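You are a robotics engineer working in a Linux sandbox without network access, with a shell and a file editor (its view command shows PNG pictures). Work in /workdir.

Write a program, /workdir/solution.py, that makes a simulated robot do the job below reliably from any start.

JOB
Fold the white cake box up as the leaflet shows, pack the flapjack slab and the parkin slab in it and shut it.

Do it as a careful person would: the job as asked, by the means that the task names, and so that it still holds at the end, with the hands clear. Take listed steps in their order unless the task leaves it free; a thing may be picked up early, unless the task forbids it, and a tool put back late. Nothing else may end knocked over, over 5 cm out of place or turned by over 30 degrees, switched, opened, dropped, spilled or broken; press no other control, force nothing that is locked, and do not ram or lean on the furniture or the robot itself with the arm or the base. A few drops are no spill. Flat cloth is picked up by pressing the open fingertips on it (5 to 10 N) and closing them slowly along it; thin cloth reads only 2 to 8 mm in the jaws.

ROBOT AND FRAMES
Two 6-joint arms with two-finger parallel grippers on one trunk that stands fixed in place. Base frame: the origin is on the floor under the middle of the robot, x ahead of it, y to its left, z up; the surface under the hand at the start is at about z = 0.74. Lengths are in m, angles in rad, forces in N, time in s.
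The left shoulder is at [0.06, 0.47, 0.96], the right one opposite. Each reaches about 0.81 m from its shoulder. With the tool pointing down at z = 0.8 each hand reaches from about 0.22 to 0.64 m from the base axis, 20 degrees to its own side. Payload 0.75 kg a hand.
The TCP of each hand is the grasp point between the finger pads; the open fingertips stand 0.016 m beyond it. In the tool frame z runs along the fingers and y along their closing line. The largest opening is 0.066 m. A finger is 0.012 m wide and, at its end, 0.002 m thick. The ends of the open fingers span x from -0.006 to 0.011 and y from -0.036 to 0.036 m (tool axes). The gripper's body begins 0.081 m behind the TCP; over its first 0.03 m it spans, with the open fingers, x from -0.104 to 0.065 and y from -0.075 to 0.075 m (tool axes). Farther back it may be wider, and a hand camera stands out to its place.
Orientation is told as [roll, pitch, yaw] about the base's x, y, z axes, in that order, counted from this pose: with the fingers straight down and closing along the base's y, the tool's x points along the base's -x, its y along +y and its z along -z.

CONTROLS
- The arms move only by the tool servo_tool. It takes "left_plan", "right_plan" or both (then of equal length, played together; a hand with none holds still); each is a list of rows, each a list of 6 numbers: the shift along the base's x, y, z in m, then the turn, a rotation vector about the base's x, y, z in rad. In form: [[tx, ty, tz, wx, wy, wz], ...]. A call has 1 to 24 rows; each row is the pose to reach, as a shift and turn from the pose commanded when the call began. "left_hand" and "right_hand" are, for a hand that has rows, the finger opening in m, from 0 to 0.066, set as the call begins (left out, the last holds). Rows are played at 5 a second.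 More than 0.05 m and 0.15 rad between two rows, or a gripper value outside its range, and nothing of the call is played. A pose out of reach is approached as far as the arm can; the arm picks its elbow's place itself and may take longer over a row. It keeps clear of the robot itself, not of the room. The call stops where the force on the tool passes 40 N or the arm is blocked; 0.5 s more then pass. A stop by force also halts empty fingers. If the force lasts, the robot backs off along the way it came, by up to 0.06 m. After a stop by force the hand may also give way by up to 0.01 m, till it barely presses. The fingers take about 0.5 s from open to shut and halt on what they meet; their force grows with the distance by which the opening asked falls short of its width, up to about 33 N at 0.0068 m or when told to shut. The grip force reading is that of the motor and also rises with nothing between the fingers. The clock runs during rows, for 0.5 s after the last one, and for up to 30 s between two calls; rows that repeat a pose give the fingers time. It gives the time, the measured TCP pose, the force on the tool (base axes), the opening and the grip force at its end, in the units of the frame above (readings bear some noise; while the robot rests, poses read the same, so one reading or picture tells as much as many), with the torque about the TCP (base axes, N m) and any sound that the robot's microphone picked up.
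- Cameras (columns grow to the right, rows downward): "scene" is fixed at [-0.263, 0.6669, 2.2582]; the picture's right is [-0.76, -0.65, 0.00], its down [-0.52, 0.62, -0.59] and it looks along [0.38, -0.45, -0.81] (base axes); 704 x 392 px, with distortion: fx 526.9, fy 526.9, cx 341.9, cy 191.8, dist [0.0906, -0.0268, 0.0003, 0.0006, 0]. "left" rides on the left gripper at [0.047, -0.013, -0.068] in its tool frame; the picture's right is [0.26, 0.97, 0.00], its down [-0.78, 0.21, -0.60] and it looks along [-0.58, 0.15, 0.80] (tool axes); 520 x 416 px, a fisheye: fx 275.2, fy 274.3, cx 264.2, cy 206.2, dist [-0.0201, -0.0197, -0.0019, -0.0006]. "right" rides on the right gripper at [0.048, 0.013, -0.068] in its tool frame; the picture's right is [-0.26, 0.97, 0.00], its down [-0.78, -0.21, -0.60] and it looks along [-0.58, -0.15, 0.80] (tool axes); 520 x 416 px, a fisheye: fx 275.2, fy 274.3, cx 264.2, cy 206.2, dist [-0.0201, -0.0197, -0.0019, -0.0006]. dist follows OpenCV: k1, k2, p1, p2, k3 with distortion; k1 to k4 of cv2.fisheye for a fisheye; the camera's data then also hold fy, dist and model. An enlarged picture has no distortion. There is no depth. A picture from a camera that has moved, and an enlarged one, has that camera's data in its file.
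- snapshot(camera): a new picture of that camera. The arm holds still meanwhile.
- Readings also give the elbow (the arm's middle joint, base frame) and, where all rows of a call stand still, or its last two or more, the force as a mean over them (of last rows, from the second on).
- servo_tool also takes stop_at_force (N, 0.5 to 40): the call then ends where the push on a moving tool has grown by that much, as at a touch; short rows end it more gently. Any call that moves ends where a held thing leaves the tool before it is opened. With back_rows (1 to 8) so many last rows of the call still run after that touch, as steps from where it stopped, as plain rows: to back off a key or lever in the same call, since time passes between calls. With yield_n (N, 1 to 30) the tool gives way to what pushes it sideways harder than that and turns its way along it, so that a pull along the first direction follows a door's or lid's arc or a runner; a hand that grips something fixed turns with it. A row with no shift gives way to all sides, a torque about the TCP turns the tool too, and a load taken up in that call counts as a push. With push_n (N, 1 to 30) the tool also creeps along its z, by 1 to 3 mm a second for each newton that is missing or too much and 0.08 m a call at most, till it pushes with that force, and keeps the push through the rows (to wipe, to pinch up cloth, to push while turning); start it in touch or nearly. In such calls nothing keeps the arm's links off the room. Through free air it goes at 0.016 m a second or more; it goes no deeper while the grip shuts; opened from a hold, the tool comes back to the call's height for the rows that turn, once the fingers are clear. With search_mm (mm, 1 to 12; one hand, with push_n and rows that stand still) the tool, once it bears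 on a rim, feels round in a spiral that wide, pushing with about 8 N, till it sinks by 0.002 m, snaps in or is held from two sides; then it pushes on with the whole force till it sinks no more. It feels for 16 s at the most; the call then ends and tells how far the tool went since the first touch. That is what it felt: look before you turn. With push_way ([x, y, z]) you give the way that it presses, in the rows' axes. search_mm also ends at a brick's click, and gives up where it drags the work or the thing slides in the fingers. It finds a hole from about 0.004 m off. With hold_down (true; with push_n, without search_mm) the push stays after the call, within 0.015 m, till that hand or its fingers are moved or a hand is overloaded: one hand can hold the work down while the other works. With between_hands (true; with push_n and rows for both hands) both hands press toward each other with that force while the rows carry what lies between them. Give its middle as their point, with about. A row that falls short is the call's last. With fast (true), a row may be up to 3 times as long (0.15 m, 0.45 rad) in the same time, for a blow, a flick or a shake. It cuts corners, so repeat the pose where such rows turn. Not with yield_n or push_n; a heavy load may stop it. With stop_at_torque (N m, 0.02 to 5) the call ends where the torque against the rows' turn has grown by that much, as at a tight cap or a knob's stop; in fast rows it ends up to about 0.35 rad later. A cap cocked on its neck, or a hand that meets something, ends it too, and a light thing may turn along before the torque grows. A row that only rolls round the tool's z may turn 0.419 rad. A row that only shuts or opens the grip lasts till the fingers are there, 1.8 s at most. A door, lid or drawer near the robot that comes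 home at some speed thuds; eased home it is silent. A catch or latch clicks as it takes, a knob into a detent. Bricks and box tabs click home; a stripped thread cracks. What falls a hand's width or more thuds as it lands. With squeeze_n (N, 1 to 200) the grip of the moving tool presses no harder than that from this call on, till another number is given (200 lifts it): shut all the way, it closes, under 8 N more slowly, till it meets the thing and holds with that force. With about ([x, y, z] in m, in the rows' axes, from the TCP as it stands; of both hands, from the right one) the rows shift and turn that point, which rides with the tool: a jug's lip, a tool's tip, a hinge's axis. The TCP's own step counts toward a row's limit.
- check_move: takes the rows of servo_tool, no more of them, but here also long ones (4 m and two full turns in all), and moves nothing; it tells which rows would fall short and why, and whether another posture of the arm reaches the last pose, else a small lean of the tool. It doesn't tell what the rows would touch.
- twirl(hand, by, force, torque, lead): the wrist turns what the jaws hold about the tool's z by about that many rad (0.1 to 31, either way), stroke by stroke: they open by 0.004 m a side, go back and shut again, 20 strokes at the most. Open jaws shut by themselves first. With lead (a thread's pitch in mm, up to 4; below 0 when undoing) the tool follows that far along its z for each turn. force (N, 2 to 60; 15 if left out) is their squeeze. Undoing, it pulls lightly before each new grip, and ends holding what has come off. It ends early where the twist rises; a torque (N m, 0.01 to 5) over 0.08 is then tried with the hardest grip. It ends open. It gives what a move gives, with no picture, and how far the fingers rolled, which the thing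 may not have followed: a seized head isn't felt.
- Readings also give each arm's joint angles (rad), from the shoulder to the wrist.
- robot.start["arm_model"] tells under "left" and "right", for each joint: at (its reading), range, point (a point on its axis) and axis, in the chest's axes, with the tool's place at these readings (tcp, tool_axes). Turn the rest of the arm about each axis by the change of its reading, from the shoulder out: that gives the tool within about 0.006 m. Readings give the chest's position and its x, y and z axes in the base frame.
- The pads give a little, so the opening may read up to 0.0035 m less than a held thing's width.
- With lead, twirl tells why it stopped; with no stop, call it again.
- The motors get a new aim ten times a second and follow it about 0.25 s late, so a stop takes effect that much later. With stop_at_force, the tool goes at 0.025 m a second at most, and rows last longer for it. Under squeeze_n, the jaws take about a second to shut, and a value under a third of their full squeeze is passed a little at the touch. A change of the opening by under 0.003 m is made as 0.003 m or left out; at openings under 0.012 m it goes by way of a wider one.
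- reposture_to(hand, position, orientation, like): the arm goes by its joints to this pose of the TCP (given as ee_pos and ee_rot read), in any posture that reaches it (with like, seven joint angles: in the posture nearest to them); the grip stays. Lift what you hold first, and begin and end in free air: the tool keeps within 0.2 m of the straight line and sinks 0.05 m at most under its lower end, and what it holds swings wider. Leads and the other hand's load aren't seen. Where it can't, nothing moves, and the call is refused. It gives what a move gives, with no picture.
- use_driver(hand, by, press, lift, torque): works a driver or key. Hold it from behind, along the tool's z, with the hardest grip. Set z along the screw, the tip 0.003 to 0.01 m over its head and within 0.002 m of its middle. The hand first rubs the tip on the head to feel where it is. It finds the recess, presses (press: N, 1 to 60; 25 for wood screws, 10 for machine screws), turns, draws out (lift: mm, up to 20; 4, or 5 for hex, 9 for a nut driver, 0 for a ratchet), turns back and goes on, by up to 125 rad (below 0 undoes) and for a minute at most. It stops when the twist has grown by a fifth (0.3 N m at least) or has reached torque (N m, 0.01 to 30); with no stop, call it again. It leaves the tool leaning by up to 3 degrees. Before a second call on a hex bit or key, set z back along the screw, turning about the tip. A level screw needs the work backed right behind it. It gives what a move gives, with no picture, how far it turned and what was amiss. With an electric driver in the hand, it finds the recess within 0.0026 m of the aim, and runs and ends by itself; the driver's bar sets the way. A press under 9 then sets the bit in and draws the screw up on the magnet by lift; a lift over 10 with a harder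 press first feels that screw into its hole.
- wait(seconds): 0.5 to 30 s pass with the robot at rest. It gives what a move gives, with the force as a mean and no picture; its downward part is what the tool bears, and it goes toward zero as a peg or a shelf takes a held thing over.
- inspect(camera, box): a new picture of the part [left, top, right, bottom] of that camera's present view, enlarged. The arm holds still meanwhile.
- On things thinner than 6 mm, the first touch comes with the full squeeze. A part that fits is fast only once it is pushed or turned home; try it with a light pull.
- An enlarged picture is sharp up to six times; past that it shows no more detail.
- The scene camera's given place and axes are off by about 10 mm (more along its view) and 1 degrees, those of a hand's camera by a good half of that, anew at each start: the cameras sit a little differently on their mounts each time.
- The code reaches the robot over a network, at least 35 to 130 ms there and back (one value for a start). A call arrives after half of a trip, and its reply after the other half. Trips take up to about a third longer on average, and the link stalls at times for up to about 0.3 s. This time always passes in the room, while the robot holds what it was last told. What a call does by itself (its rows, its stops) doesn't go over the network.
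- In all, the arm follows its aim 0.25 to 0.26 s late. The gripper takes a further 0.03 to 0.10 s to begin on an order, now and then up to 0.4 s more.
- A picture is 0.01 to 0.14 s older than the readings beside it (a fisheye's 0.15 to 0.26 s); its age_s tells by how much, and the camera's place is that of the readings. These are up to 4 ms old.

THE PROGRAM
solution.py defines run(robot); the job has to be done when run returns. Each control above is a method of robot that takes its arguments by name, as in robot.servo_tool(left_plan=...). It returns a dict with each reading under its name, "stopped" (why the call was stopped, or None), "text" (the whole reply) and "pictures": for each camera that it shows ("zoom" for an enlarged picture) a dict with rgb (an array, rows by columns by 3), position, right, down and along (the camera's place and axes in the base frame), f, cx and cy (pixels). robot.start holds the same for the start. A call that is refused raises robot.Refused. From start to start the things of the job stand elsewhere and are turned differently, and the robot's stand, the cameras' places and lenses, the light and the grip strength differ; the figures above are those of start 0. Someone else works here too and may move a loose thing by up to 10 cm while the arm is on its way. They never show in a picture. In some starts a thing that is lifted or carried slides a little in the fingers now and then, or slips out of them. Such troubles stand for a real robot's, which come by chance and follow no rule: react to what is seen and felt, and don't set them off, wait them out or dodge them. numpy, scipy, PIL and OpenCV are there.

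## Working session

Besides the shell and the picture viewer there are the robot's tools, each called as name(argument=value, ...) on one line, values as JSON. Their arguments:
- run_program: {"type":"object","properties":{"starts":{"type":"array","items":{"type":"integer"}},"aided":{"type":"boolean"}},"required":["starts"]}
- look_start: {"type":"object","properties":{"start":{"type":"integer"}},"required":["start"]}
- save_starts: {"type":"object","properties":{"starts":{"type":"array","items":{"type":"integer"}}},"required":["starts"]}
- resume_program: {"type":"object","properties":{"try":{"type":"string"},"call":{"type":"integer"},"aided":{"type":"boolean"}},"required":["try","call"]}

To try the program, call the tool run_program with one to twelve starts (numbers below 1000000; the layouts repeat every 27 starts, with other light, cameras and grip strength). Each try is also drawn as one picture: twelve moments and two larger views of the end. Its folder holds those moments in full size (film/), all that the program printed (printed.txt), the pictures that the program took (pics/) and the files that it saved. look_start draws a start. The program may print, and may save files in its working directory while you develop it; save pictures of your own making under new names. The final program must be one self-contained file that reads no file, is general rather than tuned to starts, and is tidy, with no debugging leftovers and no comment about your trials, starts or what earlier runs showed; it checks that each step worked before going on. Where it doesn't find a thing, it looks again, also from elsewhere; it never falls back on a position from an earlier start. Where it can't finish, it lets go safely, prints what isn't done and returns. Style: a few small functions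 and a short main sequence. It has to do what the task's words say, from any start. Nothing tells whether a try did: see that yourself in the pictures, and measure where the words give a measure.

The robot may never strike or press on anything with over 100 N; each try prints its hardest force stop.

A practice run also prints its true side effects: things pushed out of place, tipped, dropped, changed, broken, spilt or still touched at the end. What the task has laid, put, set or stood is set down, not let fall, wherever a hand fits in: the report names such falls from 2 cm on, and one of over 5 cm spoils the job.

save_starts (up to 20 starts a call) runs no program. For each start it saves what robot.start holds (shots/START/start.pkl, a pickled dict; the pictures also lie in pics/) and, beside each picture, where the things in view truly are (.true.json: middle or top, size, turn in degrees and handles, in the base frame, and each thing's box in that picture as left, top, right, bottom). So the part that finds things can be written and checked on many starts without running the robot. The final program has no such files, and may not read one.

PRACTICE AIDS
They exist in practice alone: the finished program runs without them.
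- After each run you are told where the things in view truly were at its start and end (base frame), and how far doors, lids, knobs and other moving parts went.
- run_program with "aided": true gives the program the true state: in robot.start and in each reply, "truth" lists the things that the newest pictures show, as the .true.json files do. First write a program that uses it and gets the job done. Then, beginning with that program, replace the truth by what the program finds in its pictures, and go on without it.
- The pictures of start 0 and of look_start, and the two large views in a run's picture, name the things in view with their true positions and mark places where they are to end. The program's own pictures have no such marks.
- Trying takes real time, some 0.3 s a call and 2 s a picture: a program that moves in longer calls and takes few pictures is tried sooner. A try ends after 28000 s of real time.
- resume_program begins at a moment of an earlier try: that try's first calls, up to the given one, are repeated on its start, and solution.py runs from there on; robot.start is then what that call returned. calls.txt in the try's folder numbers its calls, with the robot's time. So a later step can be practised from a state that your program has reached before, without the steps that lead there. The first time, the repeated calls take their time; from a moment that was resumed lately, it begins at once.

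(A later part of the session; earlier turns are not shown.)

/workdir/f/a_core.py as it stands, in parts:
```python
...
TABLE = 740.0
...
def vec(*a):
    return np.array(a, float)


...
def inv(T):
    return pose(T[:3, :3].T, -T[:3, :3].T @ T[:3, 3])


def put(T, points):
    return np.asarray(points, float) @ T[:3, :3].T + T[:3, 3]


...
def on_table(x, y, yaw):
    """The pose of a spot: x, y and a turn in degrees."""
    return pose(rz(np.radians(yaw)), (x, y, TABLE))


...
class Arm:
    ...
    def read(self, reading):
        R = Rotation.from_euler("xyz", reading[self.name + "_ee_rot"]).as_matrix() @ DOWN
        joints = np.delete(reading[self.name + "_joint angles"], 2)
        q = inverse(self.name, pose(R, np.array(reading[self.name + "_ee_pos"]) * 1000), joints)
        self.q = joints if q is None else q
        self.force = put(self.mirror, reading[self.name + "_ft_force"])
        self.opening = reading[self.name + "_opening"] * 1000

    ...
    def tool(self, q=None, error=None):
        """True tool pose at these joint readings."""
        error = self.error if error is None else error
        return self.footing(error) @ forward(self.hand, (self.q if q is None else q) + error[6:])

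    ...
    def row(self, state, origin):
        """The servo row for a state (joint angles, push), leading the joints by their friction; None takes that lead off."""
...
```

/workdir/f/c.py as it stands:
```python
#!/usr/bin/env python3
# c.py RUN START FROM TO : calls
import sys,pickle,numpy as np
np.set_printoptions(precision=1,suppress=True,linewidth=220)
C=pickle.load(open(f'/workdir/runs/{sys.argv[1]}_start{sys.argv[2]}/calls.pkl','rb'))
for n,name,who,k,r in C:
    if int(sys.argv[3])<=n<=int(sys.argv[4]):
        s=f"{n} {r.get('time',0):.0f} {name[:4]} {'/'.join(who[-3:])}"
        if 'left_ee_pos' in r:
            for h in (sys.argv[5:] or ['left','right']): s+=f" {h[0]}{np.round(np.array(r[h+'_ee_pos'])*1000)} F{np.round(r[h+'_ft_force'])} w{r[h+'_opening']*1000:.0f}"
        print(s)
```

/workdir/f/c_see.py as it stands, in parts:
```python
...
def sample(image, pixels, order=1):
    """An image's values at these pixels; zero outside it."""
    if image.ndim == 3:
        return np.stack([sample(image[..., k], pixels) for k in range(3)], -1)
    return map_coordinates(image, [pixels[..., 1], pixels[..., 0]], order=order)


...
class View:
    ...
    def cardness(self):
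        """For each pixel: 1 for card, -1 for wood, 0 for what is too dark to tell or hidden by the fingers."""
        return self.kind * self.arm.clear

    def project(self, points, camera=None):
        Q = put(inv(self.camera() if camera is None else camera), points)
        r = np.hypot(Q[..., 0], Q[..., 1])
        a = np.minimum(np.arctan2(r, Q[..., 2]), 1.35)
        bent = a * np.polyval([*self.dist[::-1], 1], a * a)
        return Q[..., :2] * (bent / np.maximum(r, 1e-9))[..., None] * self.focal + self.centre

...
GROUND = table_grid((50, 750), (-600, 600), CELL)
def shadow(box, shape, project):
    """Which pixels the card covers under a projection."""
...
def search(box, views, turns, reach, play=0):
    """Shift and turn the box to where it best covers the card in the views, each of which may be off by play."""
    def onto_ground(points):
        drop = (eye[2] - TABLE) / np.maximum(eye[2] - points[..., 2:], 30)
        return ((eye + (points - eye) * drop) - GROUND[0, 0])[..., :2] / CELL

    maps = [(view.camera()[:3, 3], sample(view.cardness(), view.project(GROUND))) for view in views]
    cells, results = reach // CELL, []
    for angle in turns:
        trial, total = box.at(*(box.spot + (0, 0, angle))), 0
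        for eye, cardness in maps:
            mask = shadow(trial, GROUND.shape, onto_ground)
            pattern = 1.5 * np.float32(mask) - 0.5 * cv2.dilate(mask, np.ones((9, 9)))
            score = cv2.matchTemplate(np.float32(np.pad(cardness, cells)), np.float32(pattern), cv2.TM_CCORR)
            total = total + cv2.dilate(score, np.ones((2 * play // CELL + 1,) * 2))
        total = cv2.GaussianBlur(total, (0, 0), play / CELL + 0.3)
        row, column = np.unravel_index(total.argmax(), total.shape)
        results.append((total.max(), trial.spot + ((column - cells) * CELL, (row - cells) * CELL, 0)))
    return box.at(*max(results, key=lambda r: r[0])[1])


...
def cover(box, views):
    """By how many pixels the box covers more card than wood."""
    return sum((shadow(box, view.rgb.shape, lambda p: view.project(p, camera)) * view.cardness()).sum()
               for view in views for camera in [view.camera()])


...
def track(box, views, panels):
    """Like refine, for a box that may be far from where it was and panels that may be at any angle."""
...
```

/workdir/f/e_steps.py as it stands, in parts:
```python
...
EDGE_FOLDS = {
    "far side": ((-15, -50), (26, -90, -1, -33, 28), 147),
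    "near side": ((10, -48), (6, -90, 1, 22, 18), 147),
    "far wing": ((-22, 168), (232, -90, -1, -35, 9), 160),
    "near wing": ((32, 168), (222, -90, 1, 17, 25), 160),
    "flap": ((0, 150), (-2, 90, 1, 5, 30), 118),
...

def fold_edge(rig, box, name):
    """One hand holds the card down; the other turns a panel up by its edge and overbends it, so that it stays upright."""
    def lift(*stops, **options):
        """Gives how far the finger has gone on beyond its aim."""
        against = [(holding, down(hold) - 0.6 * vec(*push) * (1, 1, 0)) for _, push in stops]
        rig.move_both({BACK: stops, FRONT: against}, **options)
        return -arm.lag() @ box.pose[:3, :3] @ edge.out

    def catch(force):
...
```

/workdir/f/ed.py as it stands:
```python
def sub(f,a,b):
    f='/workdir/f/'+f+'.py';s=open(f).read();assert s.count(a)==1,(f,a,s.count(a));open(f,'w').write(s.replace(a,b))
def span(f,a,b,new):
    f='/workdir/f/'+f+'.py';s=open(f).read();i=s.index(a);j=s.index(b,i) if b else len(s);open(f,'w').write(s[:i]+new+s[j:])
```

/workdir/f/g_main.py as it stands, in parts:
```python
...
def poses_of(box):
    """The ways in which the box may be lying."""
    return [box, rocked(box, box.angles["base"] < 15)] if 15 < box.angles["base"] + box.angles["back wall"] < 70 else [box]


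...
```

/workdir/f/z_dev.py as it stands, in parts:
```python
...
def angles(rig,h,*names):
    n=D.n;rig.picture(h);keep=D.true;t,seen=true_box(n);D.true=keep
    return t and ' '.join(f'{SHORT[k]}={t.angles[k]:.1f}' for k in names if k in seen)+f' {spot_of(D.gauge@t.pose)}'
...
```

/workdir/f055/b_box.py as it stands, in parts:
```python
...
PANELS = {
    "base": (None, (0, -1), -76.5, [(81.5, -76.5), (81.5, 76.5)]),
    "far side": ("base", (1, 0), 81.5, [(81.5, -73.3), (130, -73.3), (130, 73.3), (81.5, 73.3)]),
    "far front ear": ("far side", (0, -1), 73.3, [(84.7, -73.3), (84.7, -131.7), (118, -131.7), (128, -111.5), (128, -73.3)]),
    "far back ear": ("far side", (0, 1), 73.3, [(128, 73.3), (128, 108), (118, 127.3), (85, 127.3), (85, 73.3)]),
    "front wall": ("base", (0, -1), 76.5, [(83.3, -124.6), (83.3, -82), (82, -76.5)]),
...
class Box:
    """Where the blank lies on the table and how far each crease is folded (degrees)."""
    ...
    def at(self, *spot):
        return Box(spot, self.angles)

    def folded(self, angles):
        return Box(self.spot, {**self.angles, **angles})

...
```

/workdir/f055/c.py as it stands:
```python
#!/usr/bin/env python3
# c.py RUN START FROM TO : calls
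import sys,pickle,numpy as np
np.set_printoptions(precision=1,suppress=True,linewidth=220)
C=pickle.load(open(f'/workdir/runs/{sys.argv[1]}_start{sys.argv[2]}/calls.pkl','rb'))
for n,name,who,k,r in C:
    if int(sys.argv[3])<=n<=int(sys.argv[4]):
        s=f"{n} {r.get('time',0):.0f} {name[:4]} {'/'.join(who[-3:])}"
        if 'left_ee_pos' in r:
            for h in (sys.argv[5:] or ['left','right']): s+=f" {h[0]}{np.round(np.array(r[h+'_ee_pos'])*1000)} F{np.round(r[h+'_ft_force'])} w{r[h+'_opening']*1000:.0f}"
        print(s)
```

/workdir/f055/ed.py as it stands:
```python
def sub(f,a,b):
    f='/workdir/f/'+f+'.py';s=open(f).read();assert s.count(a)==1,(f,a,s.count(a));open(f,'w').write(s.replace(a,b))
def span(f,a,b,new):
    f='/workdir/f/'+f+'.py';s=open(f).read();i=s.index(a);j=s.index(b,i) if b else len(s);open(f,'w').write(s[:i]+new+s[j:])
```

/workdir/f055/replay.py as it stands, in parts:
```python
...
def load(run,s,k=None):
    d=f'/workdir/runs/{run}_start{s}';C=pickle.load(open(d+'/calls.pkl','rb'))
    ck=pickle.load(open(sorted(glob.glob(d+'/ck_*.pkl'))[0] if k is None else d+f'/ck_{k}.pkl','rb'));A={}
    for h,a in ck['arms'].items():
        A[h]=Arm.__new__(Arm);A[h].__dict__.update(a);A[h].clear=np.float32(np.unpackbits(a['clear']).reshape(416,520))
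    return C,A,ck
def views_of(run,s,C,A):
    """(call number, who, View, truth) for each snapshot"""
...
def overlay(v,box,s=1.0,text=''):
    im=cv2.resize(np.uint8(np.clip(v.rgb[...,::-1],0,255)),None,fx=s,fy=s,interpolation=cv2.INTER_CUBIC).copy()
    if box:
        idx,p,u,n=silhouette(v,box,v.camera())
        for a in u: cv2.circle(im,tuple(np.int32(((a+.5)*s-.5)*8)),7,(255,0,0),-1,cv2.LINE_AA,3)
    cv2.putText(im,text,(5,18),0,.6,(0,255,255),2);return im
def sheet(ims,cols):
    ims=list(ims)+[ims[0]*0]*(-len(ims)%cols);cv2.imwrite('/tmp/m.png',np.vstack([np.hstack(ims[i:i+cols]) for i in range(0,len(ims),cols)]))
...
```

View /workdir/runs/057_start47/film.png

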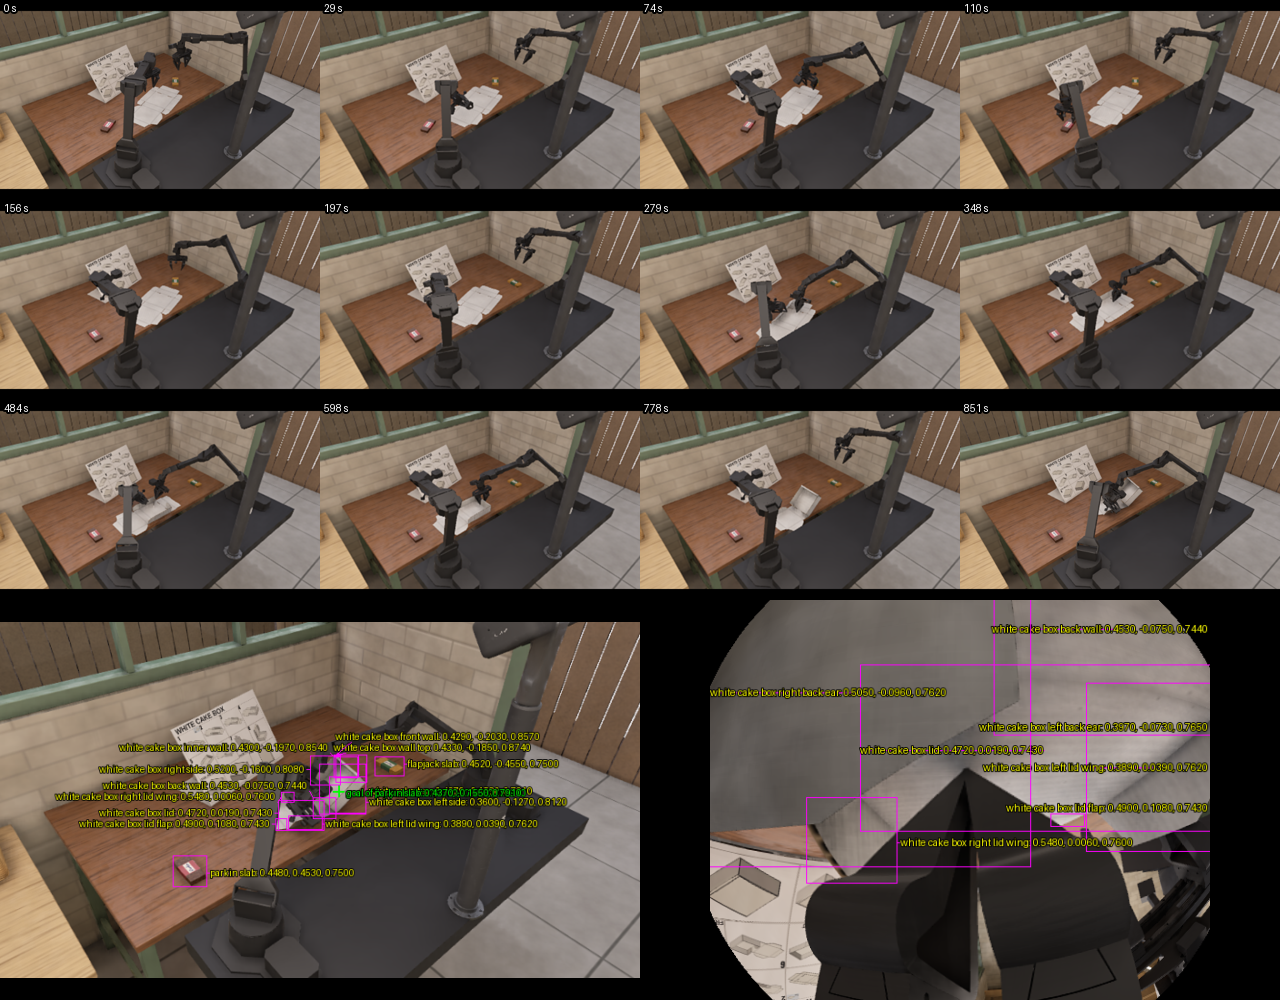

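```bash
cd /workdir/f; cat > /tmp/a.py <<'E'
exec(open('/workdir/f/replay.py').read())
import re
for k,name in ((1,'far side'),(2,'near side'),(8,'far wing'),(9,'near wing'),(10,'flap')):
  print('=====',name)
  for s in (47,12,11,2,0,23,35,7,52,45,14,5):
    L=open(f'/workdir/runs/057_start{s}/log.txt').read().split('\n')
    i=[j for j,l in enumerate(L) if f'== {k} ' in l]
    if not i: continue
    i=i[0];n0=int(L[i].split()[0]);C,A,ck=load('057',s,k)
    cs=[c for c in C if c[0]>n0]
    w=[j for j,c in enumerate(cs) if c[1]=='wait' and 'fold_edge' in c[2]]
    if not w: continue
    j=w[0];nw=cs[j][0]
    looks=[l for l in L if (' look ' in l or 'survey' in l) and int(l.split()[0])<nw];after=[l for l in L if ' look ' in l and int(l.split()[0])>nw]
    spot=[float(x) for x in re.search(r'\[(.*?)\]',looks[-1])[1].split()];P=inv(on_table(*spot))
    _,way,cr,_=PANELS[name];out=vec(*way,0);row=[]
    for c in cs[j-5:j]:
        for h in A: A[h].read(c[4])
        a=A['left'];t=max([put(P@a.tool(),vec(3.4,sg*a.opening/2,15)) for sg in (-1,1)],key=lambda p:p@out);u,z=t@out-cr,t[2]-1.5;F=P[:3,:3]@a.force
        row.append(f'r{np.hypot(u,z):.0f} a{np.degrees(np.arctan2(z,u)):.0f} F({F@out:.0f},{F[2]:.0f})')
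    print(s,' | '.join(row),after and after[0].split()[-1])
E
python3 /tmp/a.py
```

```text
===== far side
47 r45 a20 F(2,1) | r45 a35 F(10,-6) | r33 a130 F(3,11) | r32 a133 F(5,11) | r33 a135 F(3,9) FBE=-6/-6
12 r42 a24 F(2,0) | r41 a37 F(8,-6) | r32 a132 F(4,9) | r32 a135 F(5,10) | r32 a138 F(6,11) FBE=-0/-8
11 r44 a23 F(3,1) | r44 a39 F(9,-6) | r31 a129 F(4,10) | r31 a132 F(7,9) | r31 a132 F(5,8) FS=88/83
2 r42 a26 F(1,0) | r42 a39 F(8,-7) | r34 a132 F(3,10) | r34 a135 F(4,11) | r33 a137 F(6,9) FBE=-2/-4
0 r42 a26 F(2,1) | r41 a40 F(8,-6) | r33 a131 F(4,9) | r32 a134 F(4,11) | r32 a136 F(4,11) FBE=-0/-8
23 r41 a33 F(3,0) | r41 a49 F(7,-7) | r35 a130 F(2,8) | r35 a133 F(2,10) | r35 a135 F(5,11) FBE=-3/-6
35 r44 a26 F(0,0) | r43 a39 F(10,-5) | r31 a128 F(3,8) | r30 a130 F(5,9) | r30 a132 F(4,9) FS=84/82
7 r42 a26 F(4,0) | r42 a41 F(7,-6) | r34 a133 F(3,10) | r34 a137 F(1,12) | r34 a139 F(5,14) FBE=-12/-9
52 r42 a26 F(2,1) | r42 a41 F(8,-5) | r32 a130 F(4,8) | r31 a132 F(5,8) | r31 a133 F(5,9) FS=88/83
45 r43 a24 F(4,1) | r42 a38 F(7,-5) | r31 a129 F(4,9) | r30 a133 F(3,10) | r30 a136 F(5,12) FBE=-0/-9
14 r45 a20 F(2,1) | r44 a34 F(11,-5) | r30 a130 F(3,11) | r30 a132 F(8,8) | r30 a134 F(9,8) FBE=-8/-6
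5 r44 a22 F(2,-0) | r42 a37 F(8,-5) | r32 a132 F(3,10) | r32 a135 F(5,13) | r32 a137 F(6,12) FBE=-10/-8
===== near side
47 r43 a26 F(4,-4) | r44 a40 F(6,-5) | r32 a129 F(6,6) | r32 a134 F(7,4) | r32 a135 F(5,5) NS=85/79
12 r45 a21 F(5,-4) | r45 a37 F(6,-6) | r30 a127 F(6,7) | r30 a133 F(5,6) | r30 a134 F(6,3) NS=84/80
11 r45 a19 F(7,-5) | r45 a37 F(5,-5) | r32 a133 F(5,9) | r32 a134 F(3,5) | r31 a133 F(3,2) NS=82/80
2 r45 a22 F(5,-6) | r45 a40 F(5,-5) | r35 a133 F(5,8) | r35 a135 F(4,10) | r34 a137 F(4,10) NS=87/82
0 r45 a18 F(7,-5) | r45 a34 F(6,-5) | r28 a130 F(5,5) | r28 a132 F(6,4) | r29 a133 F(9,3) NS=83/78
23 r45 a16 F(7,-6) | r45 a32 F(7,-6) | r32 a132 F(5,9) | r32 a135 F(8,9) | r31 a137 F(2,9) NS=83/82
35 r45 a20 F(6,-5) | r44 a36 F(6,-5) | r20 a109 F(11,7) | r28 a135 F(9,3) | r29 a136 F(7,-1) NS=80/80
7 r47 a18 F(7,-4) | r46 a37 F(5,-5) | r32 a131 F(6,7) | r32 a134 F(6,9) | r32 a136 F(8,9) NS=87/83
52 r46 a21 F(6,-4) | r45 a35 F(6,-5) | r28 a131 F(5,8) | r28 a132 F(6,6) | r29 a133 F(6,2) NS=88/81
45 r42 a21 F(5,-4) | r42 a38 F(5,-6) | r28 a132 F(6,7) | r29 a133 F(7,4) | r30 a138 F(6,3) NS=86/79
14 r42 a19 F(5,-4) | r42 a40 F(4,-7) | r34 a136 F(5,7) | r33 a136 F(2,4) | r33 a138 F(3,4) NS=90/79
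5 r46 a17 F(8,-3) | r44 a37 F(6,-4) | r34 a137 F(7,10) | r34 a140 F(5,11) | r34 a141 F(3,11) NBE=-4/-5
===== far wing
47 r38 a15 F(14,-6) | r38 a28 F(12,-6) | r28 a160 F(3,5) | r28 a158 F(-4,5) | r29 a152 F(1,-0) FW=96/92
12 r37 a12 F(12,-7) | r36 a31 F(11,-5) | r26 a153 F(4,5) | r26 a154 F(6,1) | r27 a155 F(6,-0) FW=99/95
11 r38 a20 F(14,-7) | r39 a37 F(11,-5) | r29 a148 F(3,5) | r29 a149 F(6,-1) | r30 a149 F(1,3) FW=98/94
2 r37 a16 F(11,-6) | r37 a32 F(10,-6) | r23 a142 F(4,6) | r25 a150 F(7,1) | r33 a157 F(5,1) FW=102/97
0 r38 a14 F(13,-6) | r38 a29 F(12,-7) | r27 a154 F(3,5) | r28 a151 F(6,-1) | r29 a151 F(4,0) FW=97/93
23 r40 a18 F(13,-6) | r40 a34 F(10,-5) | r25 a142 F(3,4) | r25 a148 F(7,1) | r30 a150 F(6,-1) FW=99/95
35 r39 a14 F(13,-5) | r39 a30 F(12,-6) | r26 a151 F(3,6) | r27 a151 F(6,-0) | r29 a150 F(1,1) FW=96/93
7 r36 a16 F(12,-6) | r36 a32 F(9,-6) | r26 a152 F(3,6) | r26 a154 F(2,3) | r27 a150 F(4,-2) FW=94/91
52 r37 a18 F(13,-5) | r38 a39 F(11,-4) | r31 a156 F(2,4) | r31 a157 F(-4,6) | r31 a155 F(-3,5) FW=99/95
45 r40 a11 F(14,-6) | r39 a28 F(11,-5) | r27 a159 F(4,3) | r28 a159 F(5,-1) | r28 a157 F(1,-2) FW=100/95
14 r39 a10 F(13,-6) | r38 a25 F(11,-6) | r24 a164 F(3,5) | r26 a155 F(4,-1) | r27 a155 F(5,-1) FW=99/93
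===== near wing
47 r37 a9 F(7,-5) | r37 a23 F(7,-5) | r2 a19 F(10,5) | r16 a177 F(11,-8) | r28 a172 F(8,-12) []
12 r37 a12 F(8,-5) | r36 a31 F(6,-4) | r3 a55 F(10,6) | r16 a171 F(12,-8) | r31 a172 F(10,-10) []
11 r37 a19 F(6,-5) | r36 a39 F(4,-6) | r23 a146 F(3,7) | r23 a152 F(6,5) | r33 a160 F(3,2) NW=97/98
2 r41 a11 F(6,-6) | r40 a30 F(7,-4) | r24 a149 F(2,6) | r24 a150 F(4,5) | r24 a152 F(1,1) NW=100/96
0 r36 a18 F(6,-5) | r36 a37 F(4,-4) | r26 a150 F(4,6) | r26 a153 F(5,6) | r28 a155 F(5,4) NW=100/95
23 r36 a16 F(5,-6) | r35 a37 F(6,-3) | r25 a153 F(4,6) | r26 a151 F(2,-1) | r27 a153 F(5,3) NW=95/94
35 r37 a15 F(6,-6) | r36 a33 F(6,-6) | r3 a53 F(12,3) | r23 a173 F(9,-8) | r24 a172 F(12,-9) NW=37/35
7 r38 a12 F(9,-5) | r36 a32 F(7,-4) | r28 a155 F(4,6) | r27 a155 F(3,4) | r28 a156 F(1,2) NW=101/96
===== flap
11 r28 a53 F(-3,-6) | r32 a57 F(2,-7) | r29 a110 F(6,4) | r29 a111 F(7,3) | r27 a116 F(6,4) flap=73/66
2 r31 a50 F(-3,-6) | r33 a54 F(2,-6) | r27 a111 F(7,4) | r27 a112 F(4,2) | r27 a115 F(1,2) flap=59/68
0 r29 a46 F(-1,-6) | r31 a49 F(1,-7) | r24 a112 F(6,4) | r26 a111 F(5,-0) | r27 a115 F(1,-3) flap=69/68
23 r30 a47 F(-2,-7) | r33 a51 F(1,-7) | r28 a111 F(6,4) | r28 a113 F(5,4) | r27 a112 F(-1,-0) flap=67/67
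35 r26 a55 F(-3,-5) | r32 a56 F(2,-6) | r25 a112 F(8,4) | r25 a112 F(5,-1) | r27 a113 F(3,-2) flap=72/69
7 r26 a53 F(-2,-7) | r32 a56 F(1,-6) | r26 a115 F(7,2) | r27 a112 F(4,2) | r27 a115 F(1,1) flap=69/72
```

```bash
cd /workdir/f; ./c.py 057 52 393 440 | cut -c1-170 | head -32; cat > /tmp/a.py <<'E'
exec(open('/workdir/f/replay.py').read())
C,A,ck=load('057',52,9);V=views_of('057',52,C,A)
V=[v for v in V if v[0]>=392]
print([v[0] for v in V])
for n,who,v,t in V[:8]:
    print(n,[(x['name'][15:],np.round(np.array(x['centre'])*1000),x.get('now')) for x in t if x['name'] in('white cake box','white cake box lid','white cake box back wall','white cake box front wall')])
sheet([overlay(v,None,0.8,str(n)) for n,who,v,t in V[:12]],4)
E
python3 /tmp/a.py
```

```text
393 0 snap <module>/look/picture
394 760 repo hover/posture/rejoint l[ 334.   87. 1011.] F[-2.  8. -3.] w66 r[ 343. -334. 1046.] F[ 2.  0. -1.] w66
395 762 serv come/hover/swing l[334.  85. 918.] F[-3.  7. -1.] w66 r[ 343. -334. 1046.] F[ 2.  0. -0.] w66
396 0 snap come/confirm/picture
397 764 serv let_go/park/swing l[334.  84. 918.] F[-1.  2.  0.] w66 r[ 342. -334. 1046.] F[ 0.  1. -0.] w66
398 765 repo park/posture/rejoint l[334.  84. 918.] F[-0. -0.  0.] w66 r[ 343. -334. 1046.] F[4. 0. 1.] w66
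399 766 serv let_go/leave l[334.  84. 918.] F[-0.  3.  0.] w66 r[ 343. -334. 1046.] F[2. 1. 0.] w66
400 768 serv let_go/leave l[320.  61. 947.] F[-3. 10. -1.] w66 r[ 343. -334. 1046.] F[3. 1. 0.] w66
401 769 serv let_go/park/swing l[ 319.   62. 1007.] F[ 2. -8.  1.] w66 r[ 343. -334. 1046.] F[ 2.  1. -0.] w66
402 772 repo park/posture/rejoint l[ 332.  344. 1039.] F[ 4. -1.  2.] w66 r[ 343. -334. 1046.] F[1. 0. 0.] w66
403 0 snap <module>/look/picture
404 0 snap <module>/look/picture
405 777 repo hover/posture/rejoint l[ 334.   87. 1011.] F[-3.  7. -1.] w66 r[ 342. -335. 1046.] F[ 2.  1. -0.] w66
406 779 serv come/hover/swing l[336.  85. 919.] F[-0.  1.  0.] w66 r[ 342. -335. 1046.] F[1. 0. 0.] w66
407 0 snap come/confirm/picture
408 781 serv take_front/come/reach l[336.  86. 903.] F[ 0. -1.  0.] w40 r[ 342. -335. 1046.] F[2. 1. 0.] w66
409 783 serv take_front/come/reach l[349. 109. 869.] F[ 1. -3.  0.] w40 r[ 342. -335. 1046.] F[1. 0. 0.] w66
410 784 serv come/reach/settle l[352. 110. 869.] F[ 2. -4. -1.] w40 r[ 342. -335. 1046.] F[ 1. -0.  0.] w66
411 786 serv come/reach/settle l[351. 112. 871.] F[ 0. -2. -1.] w40 r[ 342. -335. 1046.] F[2. 1. 0.] w66
412 787 serv come/reach/settle l[351. 111. 870.] F[-1.  2. -0.] w40 r[ 342. -335. 1046.] F[1. 1. 0.] w66
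413 789 serv take_front/pinch/shut l[351. 111. 870.] F[ 0. -1.  0.] w8 r[ 342. -335. 1046.] F[1. 1. 1.] w66
414 794 serv bring/carry_box/take_front l[432. 203. 870.] F[ 3. -4. -2.] w8 r[ 342. -335. 1046.] F[1. 1. 0.] w66
415 795 serv bring/carry_box/leave l[432. 203. 870.] F[ 4. -5. -2.] w40 r[ 342. -335. 1046.] F[1. 0. 0.] w66
416 797 serv bring/carry_box/leave l[417. 179. 918.] F[ 0.  1. -2.] w40 r[ 342. -335. 1046.] F[ 1. -1.  1.] w66
417 798 serv look/park/swing l[ 417.  179. 1004.] F[-1. -0. -1.] w66 r[ 342. -335. 1046.] F[0. 0. 0.] w66
418 801 repo park/posture/rejoint l[ 333.  344. 1038.] F[ 4. -1.  2.] w66 r[ 342. -335. 1046.] F[ 1.  1. -0.] w66
419 0 snap bring/look/picture
420 0 snap bring/look/picture
421 805 serv look/tour/swing l[ 332.  344. 1038.] F[ 4. -0.  1.] w66 r[ 335. -138. 1043.] F[-3. -3. -3.] w66
422 0 snap look/tour/picture
423 808 serv look/tour/swing l[ 332.  344. 1038.] F[4. 0. 1.] w66 r[ 296. -245. 1039.] F[ 1.  1. -1.] w66
424 0 snap look/tour/picture
[392, 393, 396, 403, 404, 407, 419, 420, 422, 424, 427, 429, 432, 434, 437, 439, 443, 444, 446, 448, 451, 453, 456, 458, 461, 463]
392 [('', array([347.,  75., 790.]), None), ('front wall', array([348., 120., 858.]), 89.4), ('lid', array([ 341., -103.,  742.]), -0.0)]
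393 [('', array([347.,  75., 790.]), None), ('front wall', array([348., 120., 858.]), 89.4), ('lid', array([ 341., -103.,  742.]), -0.0)]
396 [('', array([347.,  75., 790.]), None), ('front wall', array([348., 120., 858.]), 89.4), ('back wall', array([344.,  -8., 742.]), 39.4), ('lid', array([ 341., -103.,  742.]), -0.0)]
403 [('', array([347.,  75., 790.]), None), ('front wall', array([348., 120., 858.]), 89.4), ('lid', array([ 341., -103.,  742.]), -0.0)]
404 [('', array([347.,  75., 790.]), None), ('front wall', array([348., 120., 858.]), 89.4), ('lid', array([ 341., -103.,  742.]), -0.0)]
407 [('', array([347.,  75., 790.]), None), ('front wall', array([348., 120., 858.]), 89.4), ('back wall', array([344.,  -8., 742.]), 39.4), ('lid', array([ 341., -103.,  742.]), -0.0)]
419 [('', array([428., 168., 790.]), None), ('front wall', array([430., 213., 857.]), 89.4), ('back wall', array([424.,  84., 742.]), 39.1)]
420 [('', array([428., 168., 790.]), None), ('front wall', array([430., 213., 857.]), 89.4), ('back wall', array([424.,  84., 742.]), 39.1)]
```

View /tmp/m.png

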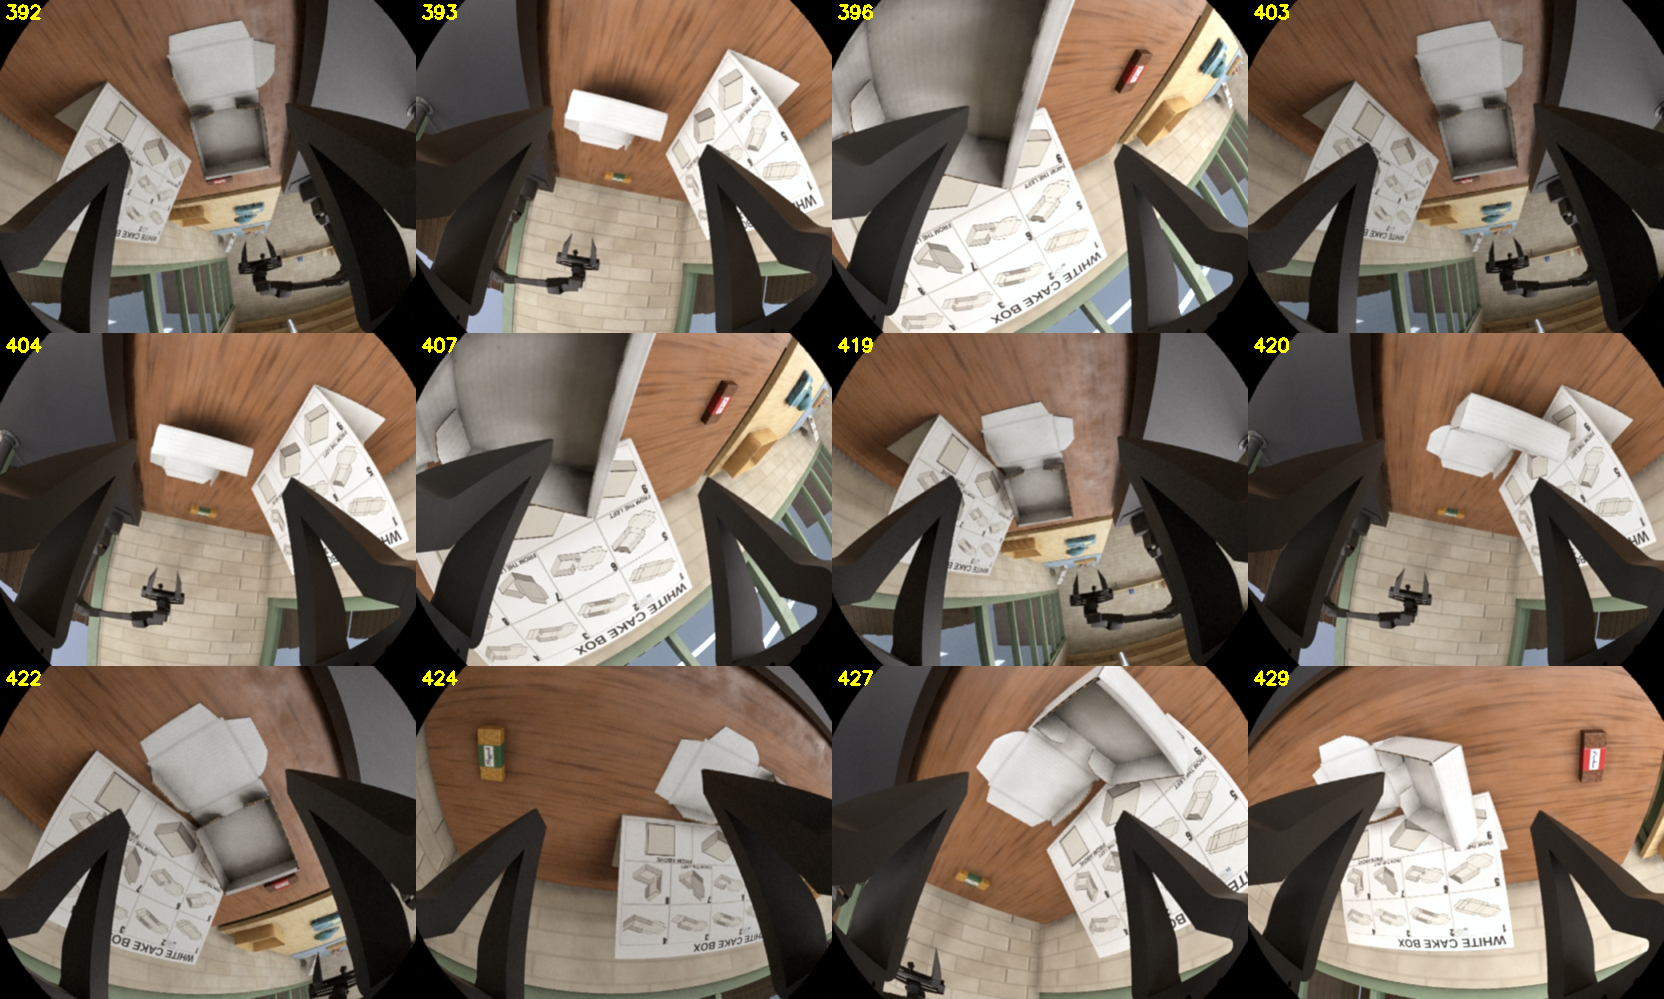

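```bash
cd /workdir/f; ./c.py 057 7 618 626 right | cut -c1-170; grep -h "left the tool\|FAILED" /workdir/runs/057_start*/log.txt | sed 's/^[0-9]* *//' | cut -c1-150 | sort | uniq -c | sort -rn | head -30; for s in 0 11 12 14 2 23 35 45 47 5 52 7; do echo "--- $s"; awk '/== /{on=($3<5)} on' /workdir/runs/057_start$s/log.txt | grep -v "slabs\|glance" | cut -c1-120 | awk '/==/{printf "\n%s:", $3; next} /look/{sub(/.*\] /,""); printf " [%s]", $0; next} {printf " <%s>", $0}'; echo; done
```

```text
618 1200 serv take_slab/reach/settle r[ 455. -454.  796.] F[-3.  0.  1.] w66
619 0 snap move_slab/take_slab/picture
620 1202 serv move_slab/take_slab/reach r[ 456. -452.  765.] F[-0. -1. -0.] w66
621 1204 serv take_slab/reach/settle r[ 458. -452.  766.] F[ 2.  0. -1.] w66
622 1206 serv take_slab/reach/settle r[ 456. -452.  766.] F[ 2.  0. -1.] w66
623 1208 serv move_slab/take_slab/shut r[ 453. -452.  766.] F[-3. -1.  0.] w48
624 1209 serv pack_slabs/move_slab r[ 454. -451.  776.] F[ 1.  1. -4.] w48
625 1213 serv pack_slabs/move_slab r[ 410. -409.  872.] F[-1.  0.  0.] w23
626 1214 serv let_go/leave r[ 411. -409.  874.] F[ 1.  0. -3.] w35
      6 FAILED Failed('the fingers have missed the wall of the box') ['bring', 'carry_box', 'take_front', 'pinch']
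      6 FAILED Failed('the box has been moved') ['bring', 'carry_box', 'take_front', 'come', 'confirm']
      2 NOTE ['fold_front_wall', 'pinch_front_wall'] ['stopped in row 4 (right hand): the held thing left the tool; the commanded pose is now the measured one
      2 FAILED Failed('the parkin slab has been moved') ['move_slab', 'take_slab']
      2 FAILED Failed('the left arm cannot reach its work') ['bring', 'carry_box', 'take_front', 'come', 'hover', 'wrist_for']
      2 FAILED Failed('injected') ['fold_front_wall', 'pinch_front_wall', 'move', 'move_both', 'play_']
      1 NOTE ['pack_slabs', 'move_slab'] ['stopped in row 10 (right hand): the held thing left the tool; the commanded pose is now the measured one']
      1 FAILED Failed('the parkin slab has been moved') ['pack_slabs', 'move_slab', 'take_slab']
      1 FAILED Failed('the box has been moved') ['shut_lid', 'come', 'confirm']
      1 FAILED Failed('the box has been moved') ['fold_back_wall', 'press', 'come', 'confirm']
      1 FAILED Failed('the box cannot be made out') ['bring', 'look']
      1 FAILED Failed('stopped in row 23 (right hand): the force on the tool passed its limit at 44 N (the readings are from after the stop); the commanded po
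      1 FAILED Failed('stopped in row 23 (right hand): the force on the tool passed its limit at 40 N (the readings are from after the stop); the commanded po
      1 FAILED Failed('stopped in row 13 (left hand): the force on the tool passed its limit at 40 N (the readings are from after the stop); the commanded pos
      1 FAILED Failed('stopped in row 10 (right hand): the held thing left the tool; the commanded pose is now the measured one') ['pack_slabs', 'move_slab', 
      1 FAILED Failed('injected') ['shut_lid', 'move', 'move_both', 'play_']
--- 0

0: [0.90 err [ 0.2  0.5 -0. ]]
1: [0.88 err [-2.1 -1.8 -0. ]] [0.85 err [-1.  -0.2  0.1]] [FS=88/84 FBE=-0/-8]
2: [FFE=-8/-8] [NS=83/78]
3: [NS=83/81 NFE=81/81]
4: [FFE=87/85]
--- 11

0: <54  FAILED Failed('the parkin slab has been moved') ['move_slab', 'take_slab']> [0.96 err [ 0.1  0.3 -0. ]]
1: [0.92 err [-0.6 -0.5  0. ]] [FS=88/83]
2: [0.96 err [-0.9 -0.6 -0.2]] [NS=82/80]
3: [NFE=80/81]
4: [FFE=80/84]
--- 12

0: [0.84 err [ 0.1 -0.   0.1]]
1: [0.82 err [-0.   0.4 -0. ]] [FS=90/85 FBE=-0/-8]
2: [FFE=-9/-8] [NS=84/80]
3: [NFE=79/84]
4: [FFE=81/83]
--- 14

0: [0.82 err [-0.2  0.2  0.1]]
1: [0.91 err [-0.4  0.5 -0.4]] [FS=90/84 FBE=-8/-6]
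2: [FFE=-2/-6] [NS=90/79]
3: [NFE=80/83]
4: [FFE=83/83]
--- 2

0: [0.97 err [-0.  -0.1 -0.1]]
1: [0.91 err [-1.4 -0.7  0. ]] [FS=92/84 FBE=-2/-4]
2: [FFE=-4/-4] [NS=87/82]
3: [NFE=80/83]
4: [FFE=80/84]
--- 23

0: [0.92 err [ 0.1 -0.2 -0.1]]
1: [0.92 err [-0.7 -0.6  0. ]] [FS=87/84 FBE=-3/-6]
2: [FFE=-6/-6] [NS=83/82]
3: [NFE=80/82]
4: [FFE=80/85]
--- 35

0: [0.90 err [-0.1 -0.9 -0. ]]
1: [0.67 err [-0.5 -0.7 -0. ]] [0.67 err [-0.5 -0.6 -0. ]] [FS=84/82]
2: [0.96 err [-1.7 -0.4 -0.3]] [NS=80/80]
3: [NFE=79/85]
4: [FFE=81/84]
--- 45

0: [0.76 err [ 0.2 -0.2  0. ]]
1: [0.72 err [ 0.1 -0.5 -0. ]] [0.71 err [ 0.2 -1.6 -0.1]] [FS=77/85 FBE=-0/-9]
2: [FFE=-4/-9] [NS=86/79]
3: [NFE=80/85]
4: [FFE=85/81]
--- 47

0: [0.91 err [ 0.  -0.6 -0.1]]
1: [0.64 err [-0.9 -1.1 -0.1]] [FS=86/84 FBE=-6/-6]
2: [FFE=-4/-6] [NS=85/79]
3: [NFE=79/86]
4: [FFE=82/84]
--- 5

0: [0.97 err [ 0.5  0.1 -0.1]]
1: [0.66 err [-1.2 -1.8  0.1]] [FS=89/85 FBE=-10/-8]
2: [FFE=-9/-8] [NS=85/84 NFE=-2/-5 NBE=-4/-5]
3: [NFE=80/80]
4: [FFE=81/83]
--- 52

0: [0.93 err [-0.3 -0.7 -0.1]]
1: [0.90 err [-1.1 -0.8 -0. ]] [FS=88/83]
2: [0.80 err [-0.8 -1.4 -0.2]] [NS=88/81]
3: [NFE=80/85]
4: [FFE=82/82]
--- 7

0: <77  FAILED Failed('the parkin slab has been moved') ['move_slab', 'take_slab']> [0.86 err [ 0.  -0.1 -0.1]]
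1: [0.85 err [-0.7 -0.8 -0. ]] [0.85 err [-0.1 -0.7  0.1]] [FS=89/85 FBE=-12/-9]
2: [FFE=-9/-9] [NS=87/83]
3: [NFE=79/86]
4: [FFE=79/84]
```

```bash
cd /workdir/f; cp -r /workdir/f /workdir/f057; cat /workdir/runs/057_start7/printed.txt | tail -5; nproc; ls /workdir/runs | tr '\n' ' '; cat > /tmp/e.py <<'E'
exec(open('/workdir/f/ed.py').read())
sub('a_core','import re\n\n','import re\nfrom functools import cached_property\n\n')
sub('c_see','''    def project(self, points, camera=None):''','''    @cached_property
    def evidence(self):
        """The cardness, less the white beyond the working area, where the leaflet stands."""
        rim = [(500, y, TABLE) for y in 60 * np.sinh(np.linspace(-4.5, 4.5, 40))] + [(3000 * np.sin(a), 3000 * np.cos(a), TABLE) for a in np.linspace(0.2, 2.94, 40)]
        beyond = cv2.fillPoly(np.zeros(self.kind.shape, np.uint8), [np.int32(self.project(rim))], 1)
        return np.minimum(self.cardness(), 1 - beyond)

    def project(self, points, camera=None):''')
sub('c_see','sample(view.cardness(), view.project(GROUND))','sample(view.evidence, view.project(GROUND))')
sub('c_see','''(shadow(box, view.rgb.shape, lambda p: view.project(p, camera)) * view.cardness()).sum()''','''(shadow(box, view.rgb.shape, lambda p: view.project(p, camera)) * view.evidence).sum()''')
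E
python3 /tmp/e.py; cat > /tmp/a.py <<'E'
exec(open('/workdir/f/replay.py').read())
C,A,ck=load('057',7,13);V=views_of('057',7,C,A);V=[v for v in V if v[0] in(739,740,697,698,695,696)]
C,A,ck2=load('057',52,9);V2=views_of('057',52,C,A);V2=[v for v in V2 if v[0] in(419,420)]
b=Box(*ck['box']);done=b.folded({'back wall':89,'lid':91})
vs=[v[2] for v in V if v[0]>700];r,f=track(done,vs,['back wall','lid']);print(r.spot,r.angles['back wall'],r.angles['lid'],f,cover(r,vs))
for g in (b,b.folded({'back wall':53,'lid':55})):
    r2,f=track(g,vs,['back wall','lid']);print(r2.spot,r2.angles['back wall'],r2.angles['lid'],f,cover(r2,vs))
b2=Box(*ck2['box']).at(433,-180,3);vs2=[v[2] for v in V2]
for g in poses_of(b2):
    r3,f=track(g,vs2,[]);print(r3.spot,f,cover(r3,vs2))
r3,f=track(b2,vs2,[])
ev=lambda v:cv2.cvtColor(np.uint8(v.evidence*127+127),cv2.COLOR_GRAY2BGR)
sheet([overlay(v,r) for v in vs]+[overlay(v,r3) for v in vs2]+[ev(v) for v in vs+vs2],4)
E
python3 /tmp/a.py
```

```text
2
003_start7 004_start11 005_start12 005_start22 006_start13 006_start6 007_start22 008_start11 009_start11 010_start11 011_start11 012_start11 013_start11 014_start11 015_start11 016_start11 017_start11 018_start11 019_start11 020_start11 021_start11 022_start11 023_start11 024_start11 025_start11 026_start11 027_start11 028_start11 029_start11 030_start11 031_start11 032_start11 033_start11 034_start11 035_start11 036_start11 037_start11 038_start11 039_start11 040_start11 041_start11 042_start11 043_start11 044_start11 045_start11 046_start11 047_start11 048_start11 049_start11 050_start11 051_start11 052_start0 052_start12 052_start14 052_start18 052_start23 052_start25 052_start5 052_start7 053_start11 053_start14 054_start0 054_start11 054_start14 054_start18 054_start25 054_start5 055_start11 055_start2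 055_start21 055_start5 055_start8 057_start0 057_start11 057_start12 057_start14 057_start2 057_start23 057_start35 057_start45 057_start47 057_start5 057_start52 057_start7 [349.6  -7.6  -0.7] 89.27628661063554 91.34456221898049 0.8179959100204499 9199.424
[324.7 -15.1  54.8] 18.493874990543997 -1.2143793341045896 0.16575910566173818 6590.8027
[  94.9 -139.7   42.8] 0.0 8.0 0.07770424811686133 6897.938
[ 433.3 -179.4    3.1] 0.6976277301470304 16726.285
[420.9 -78.2 -71.3] 0.16415878023133545 9256.83
```

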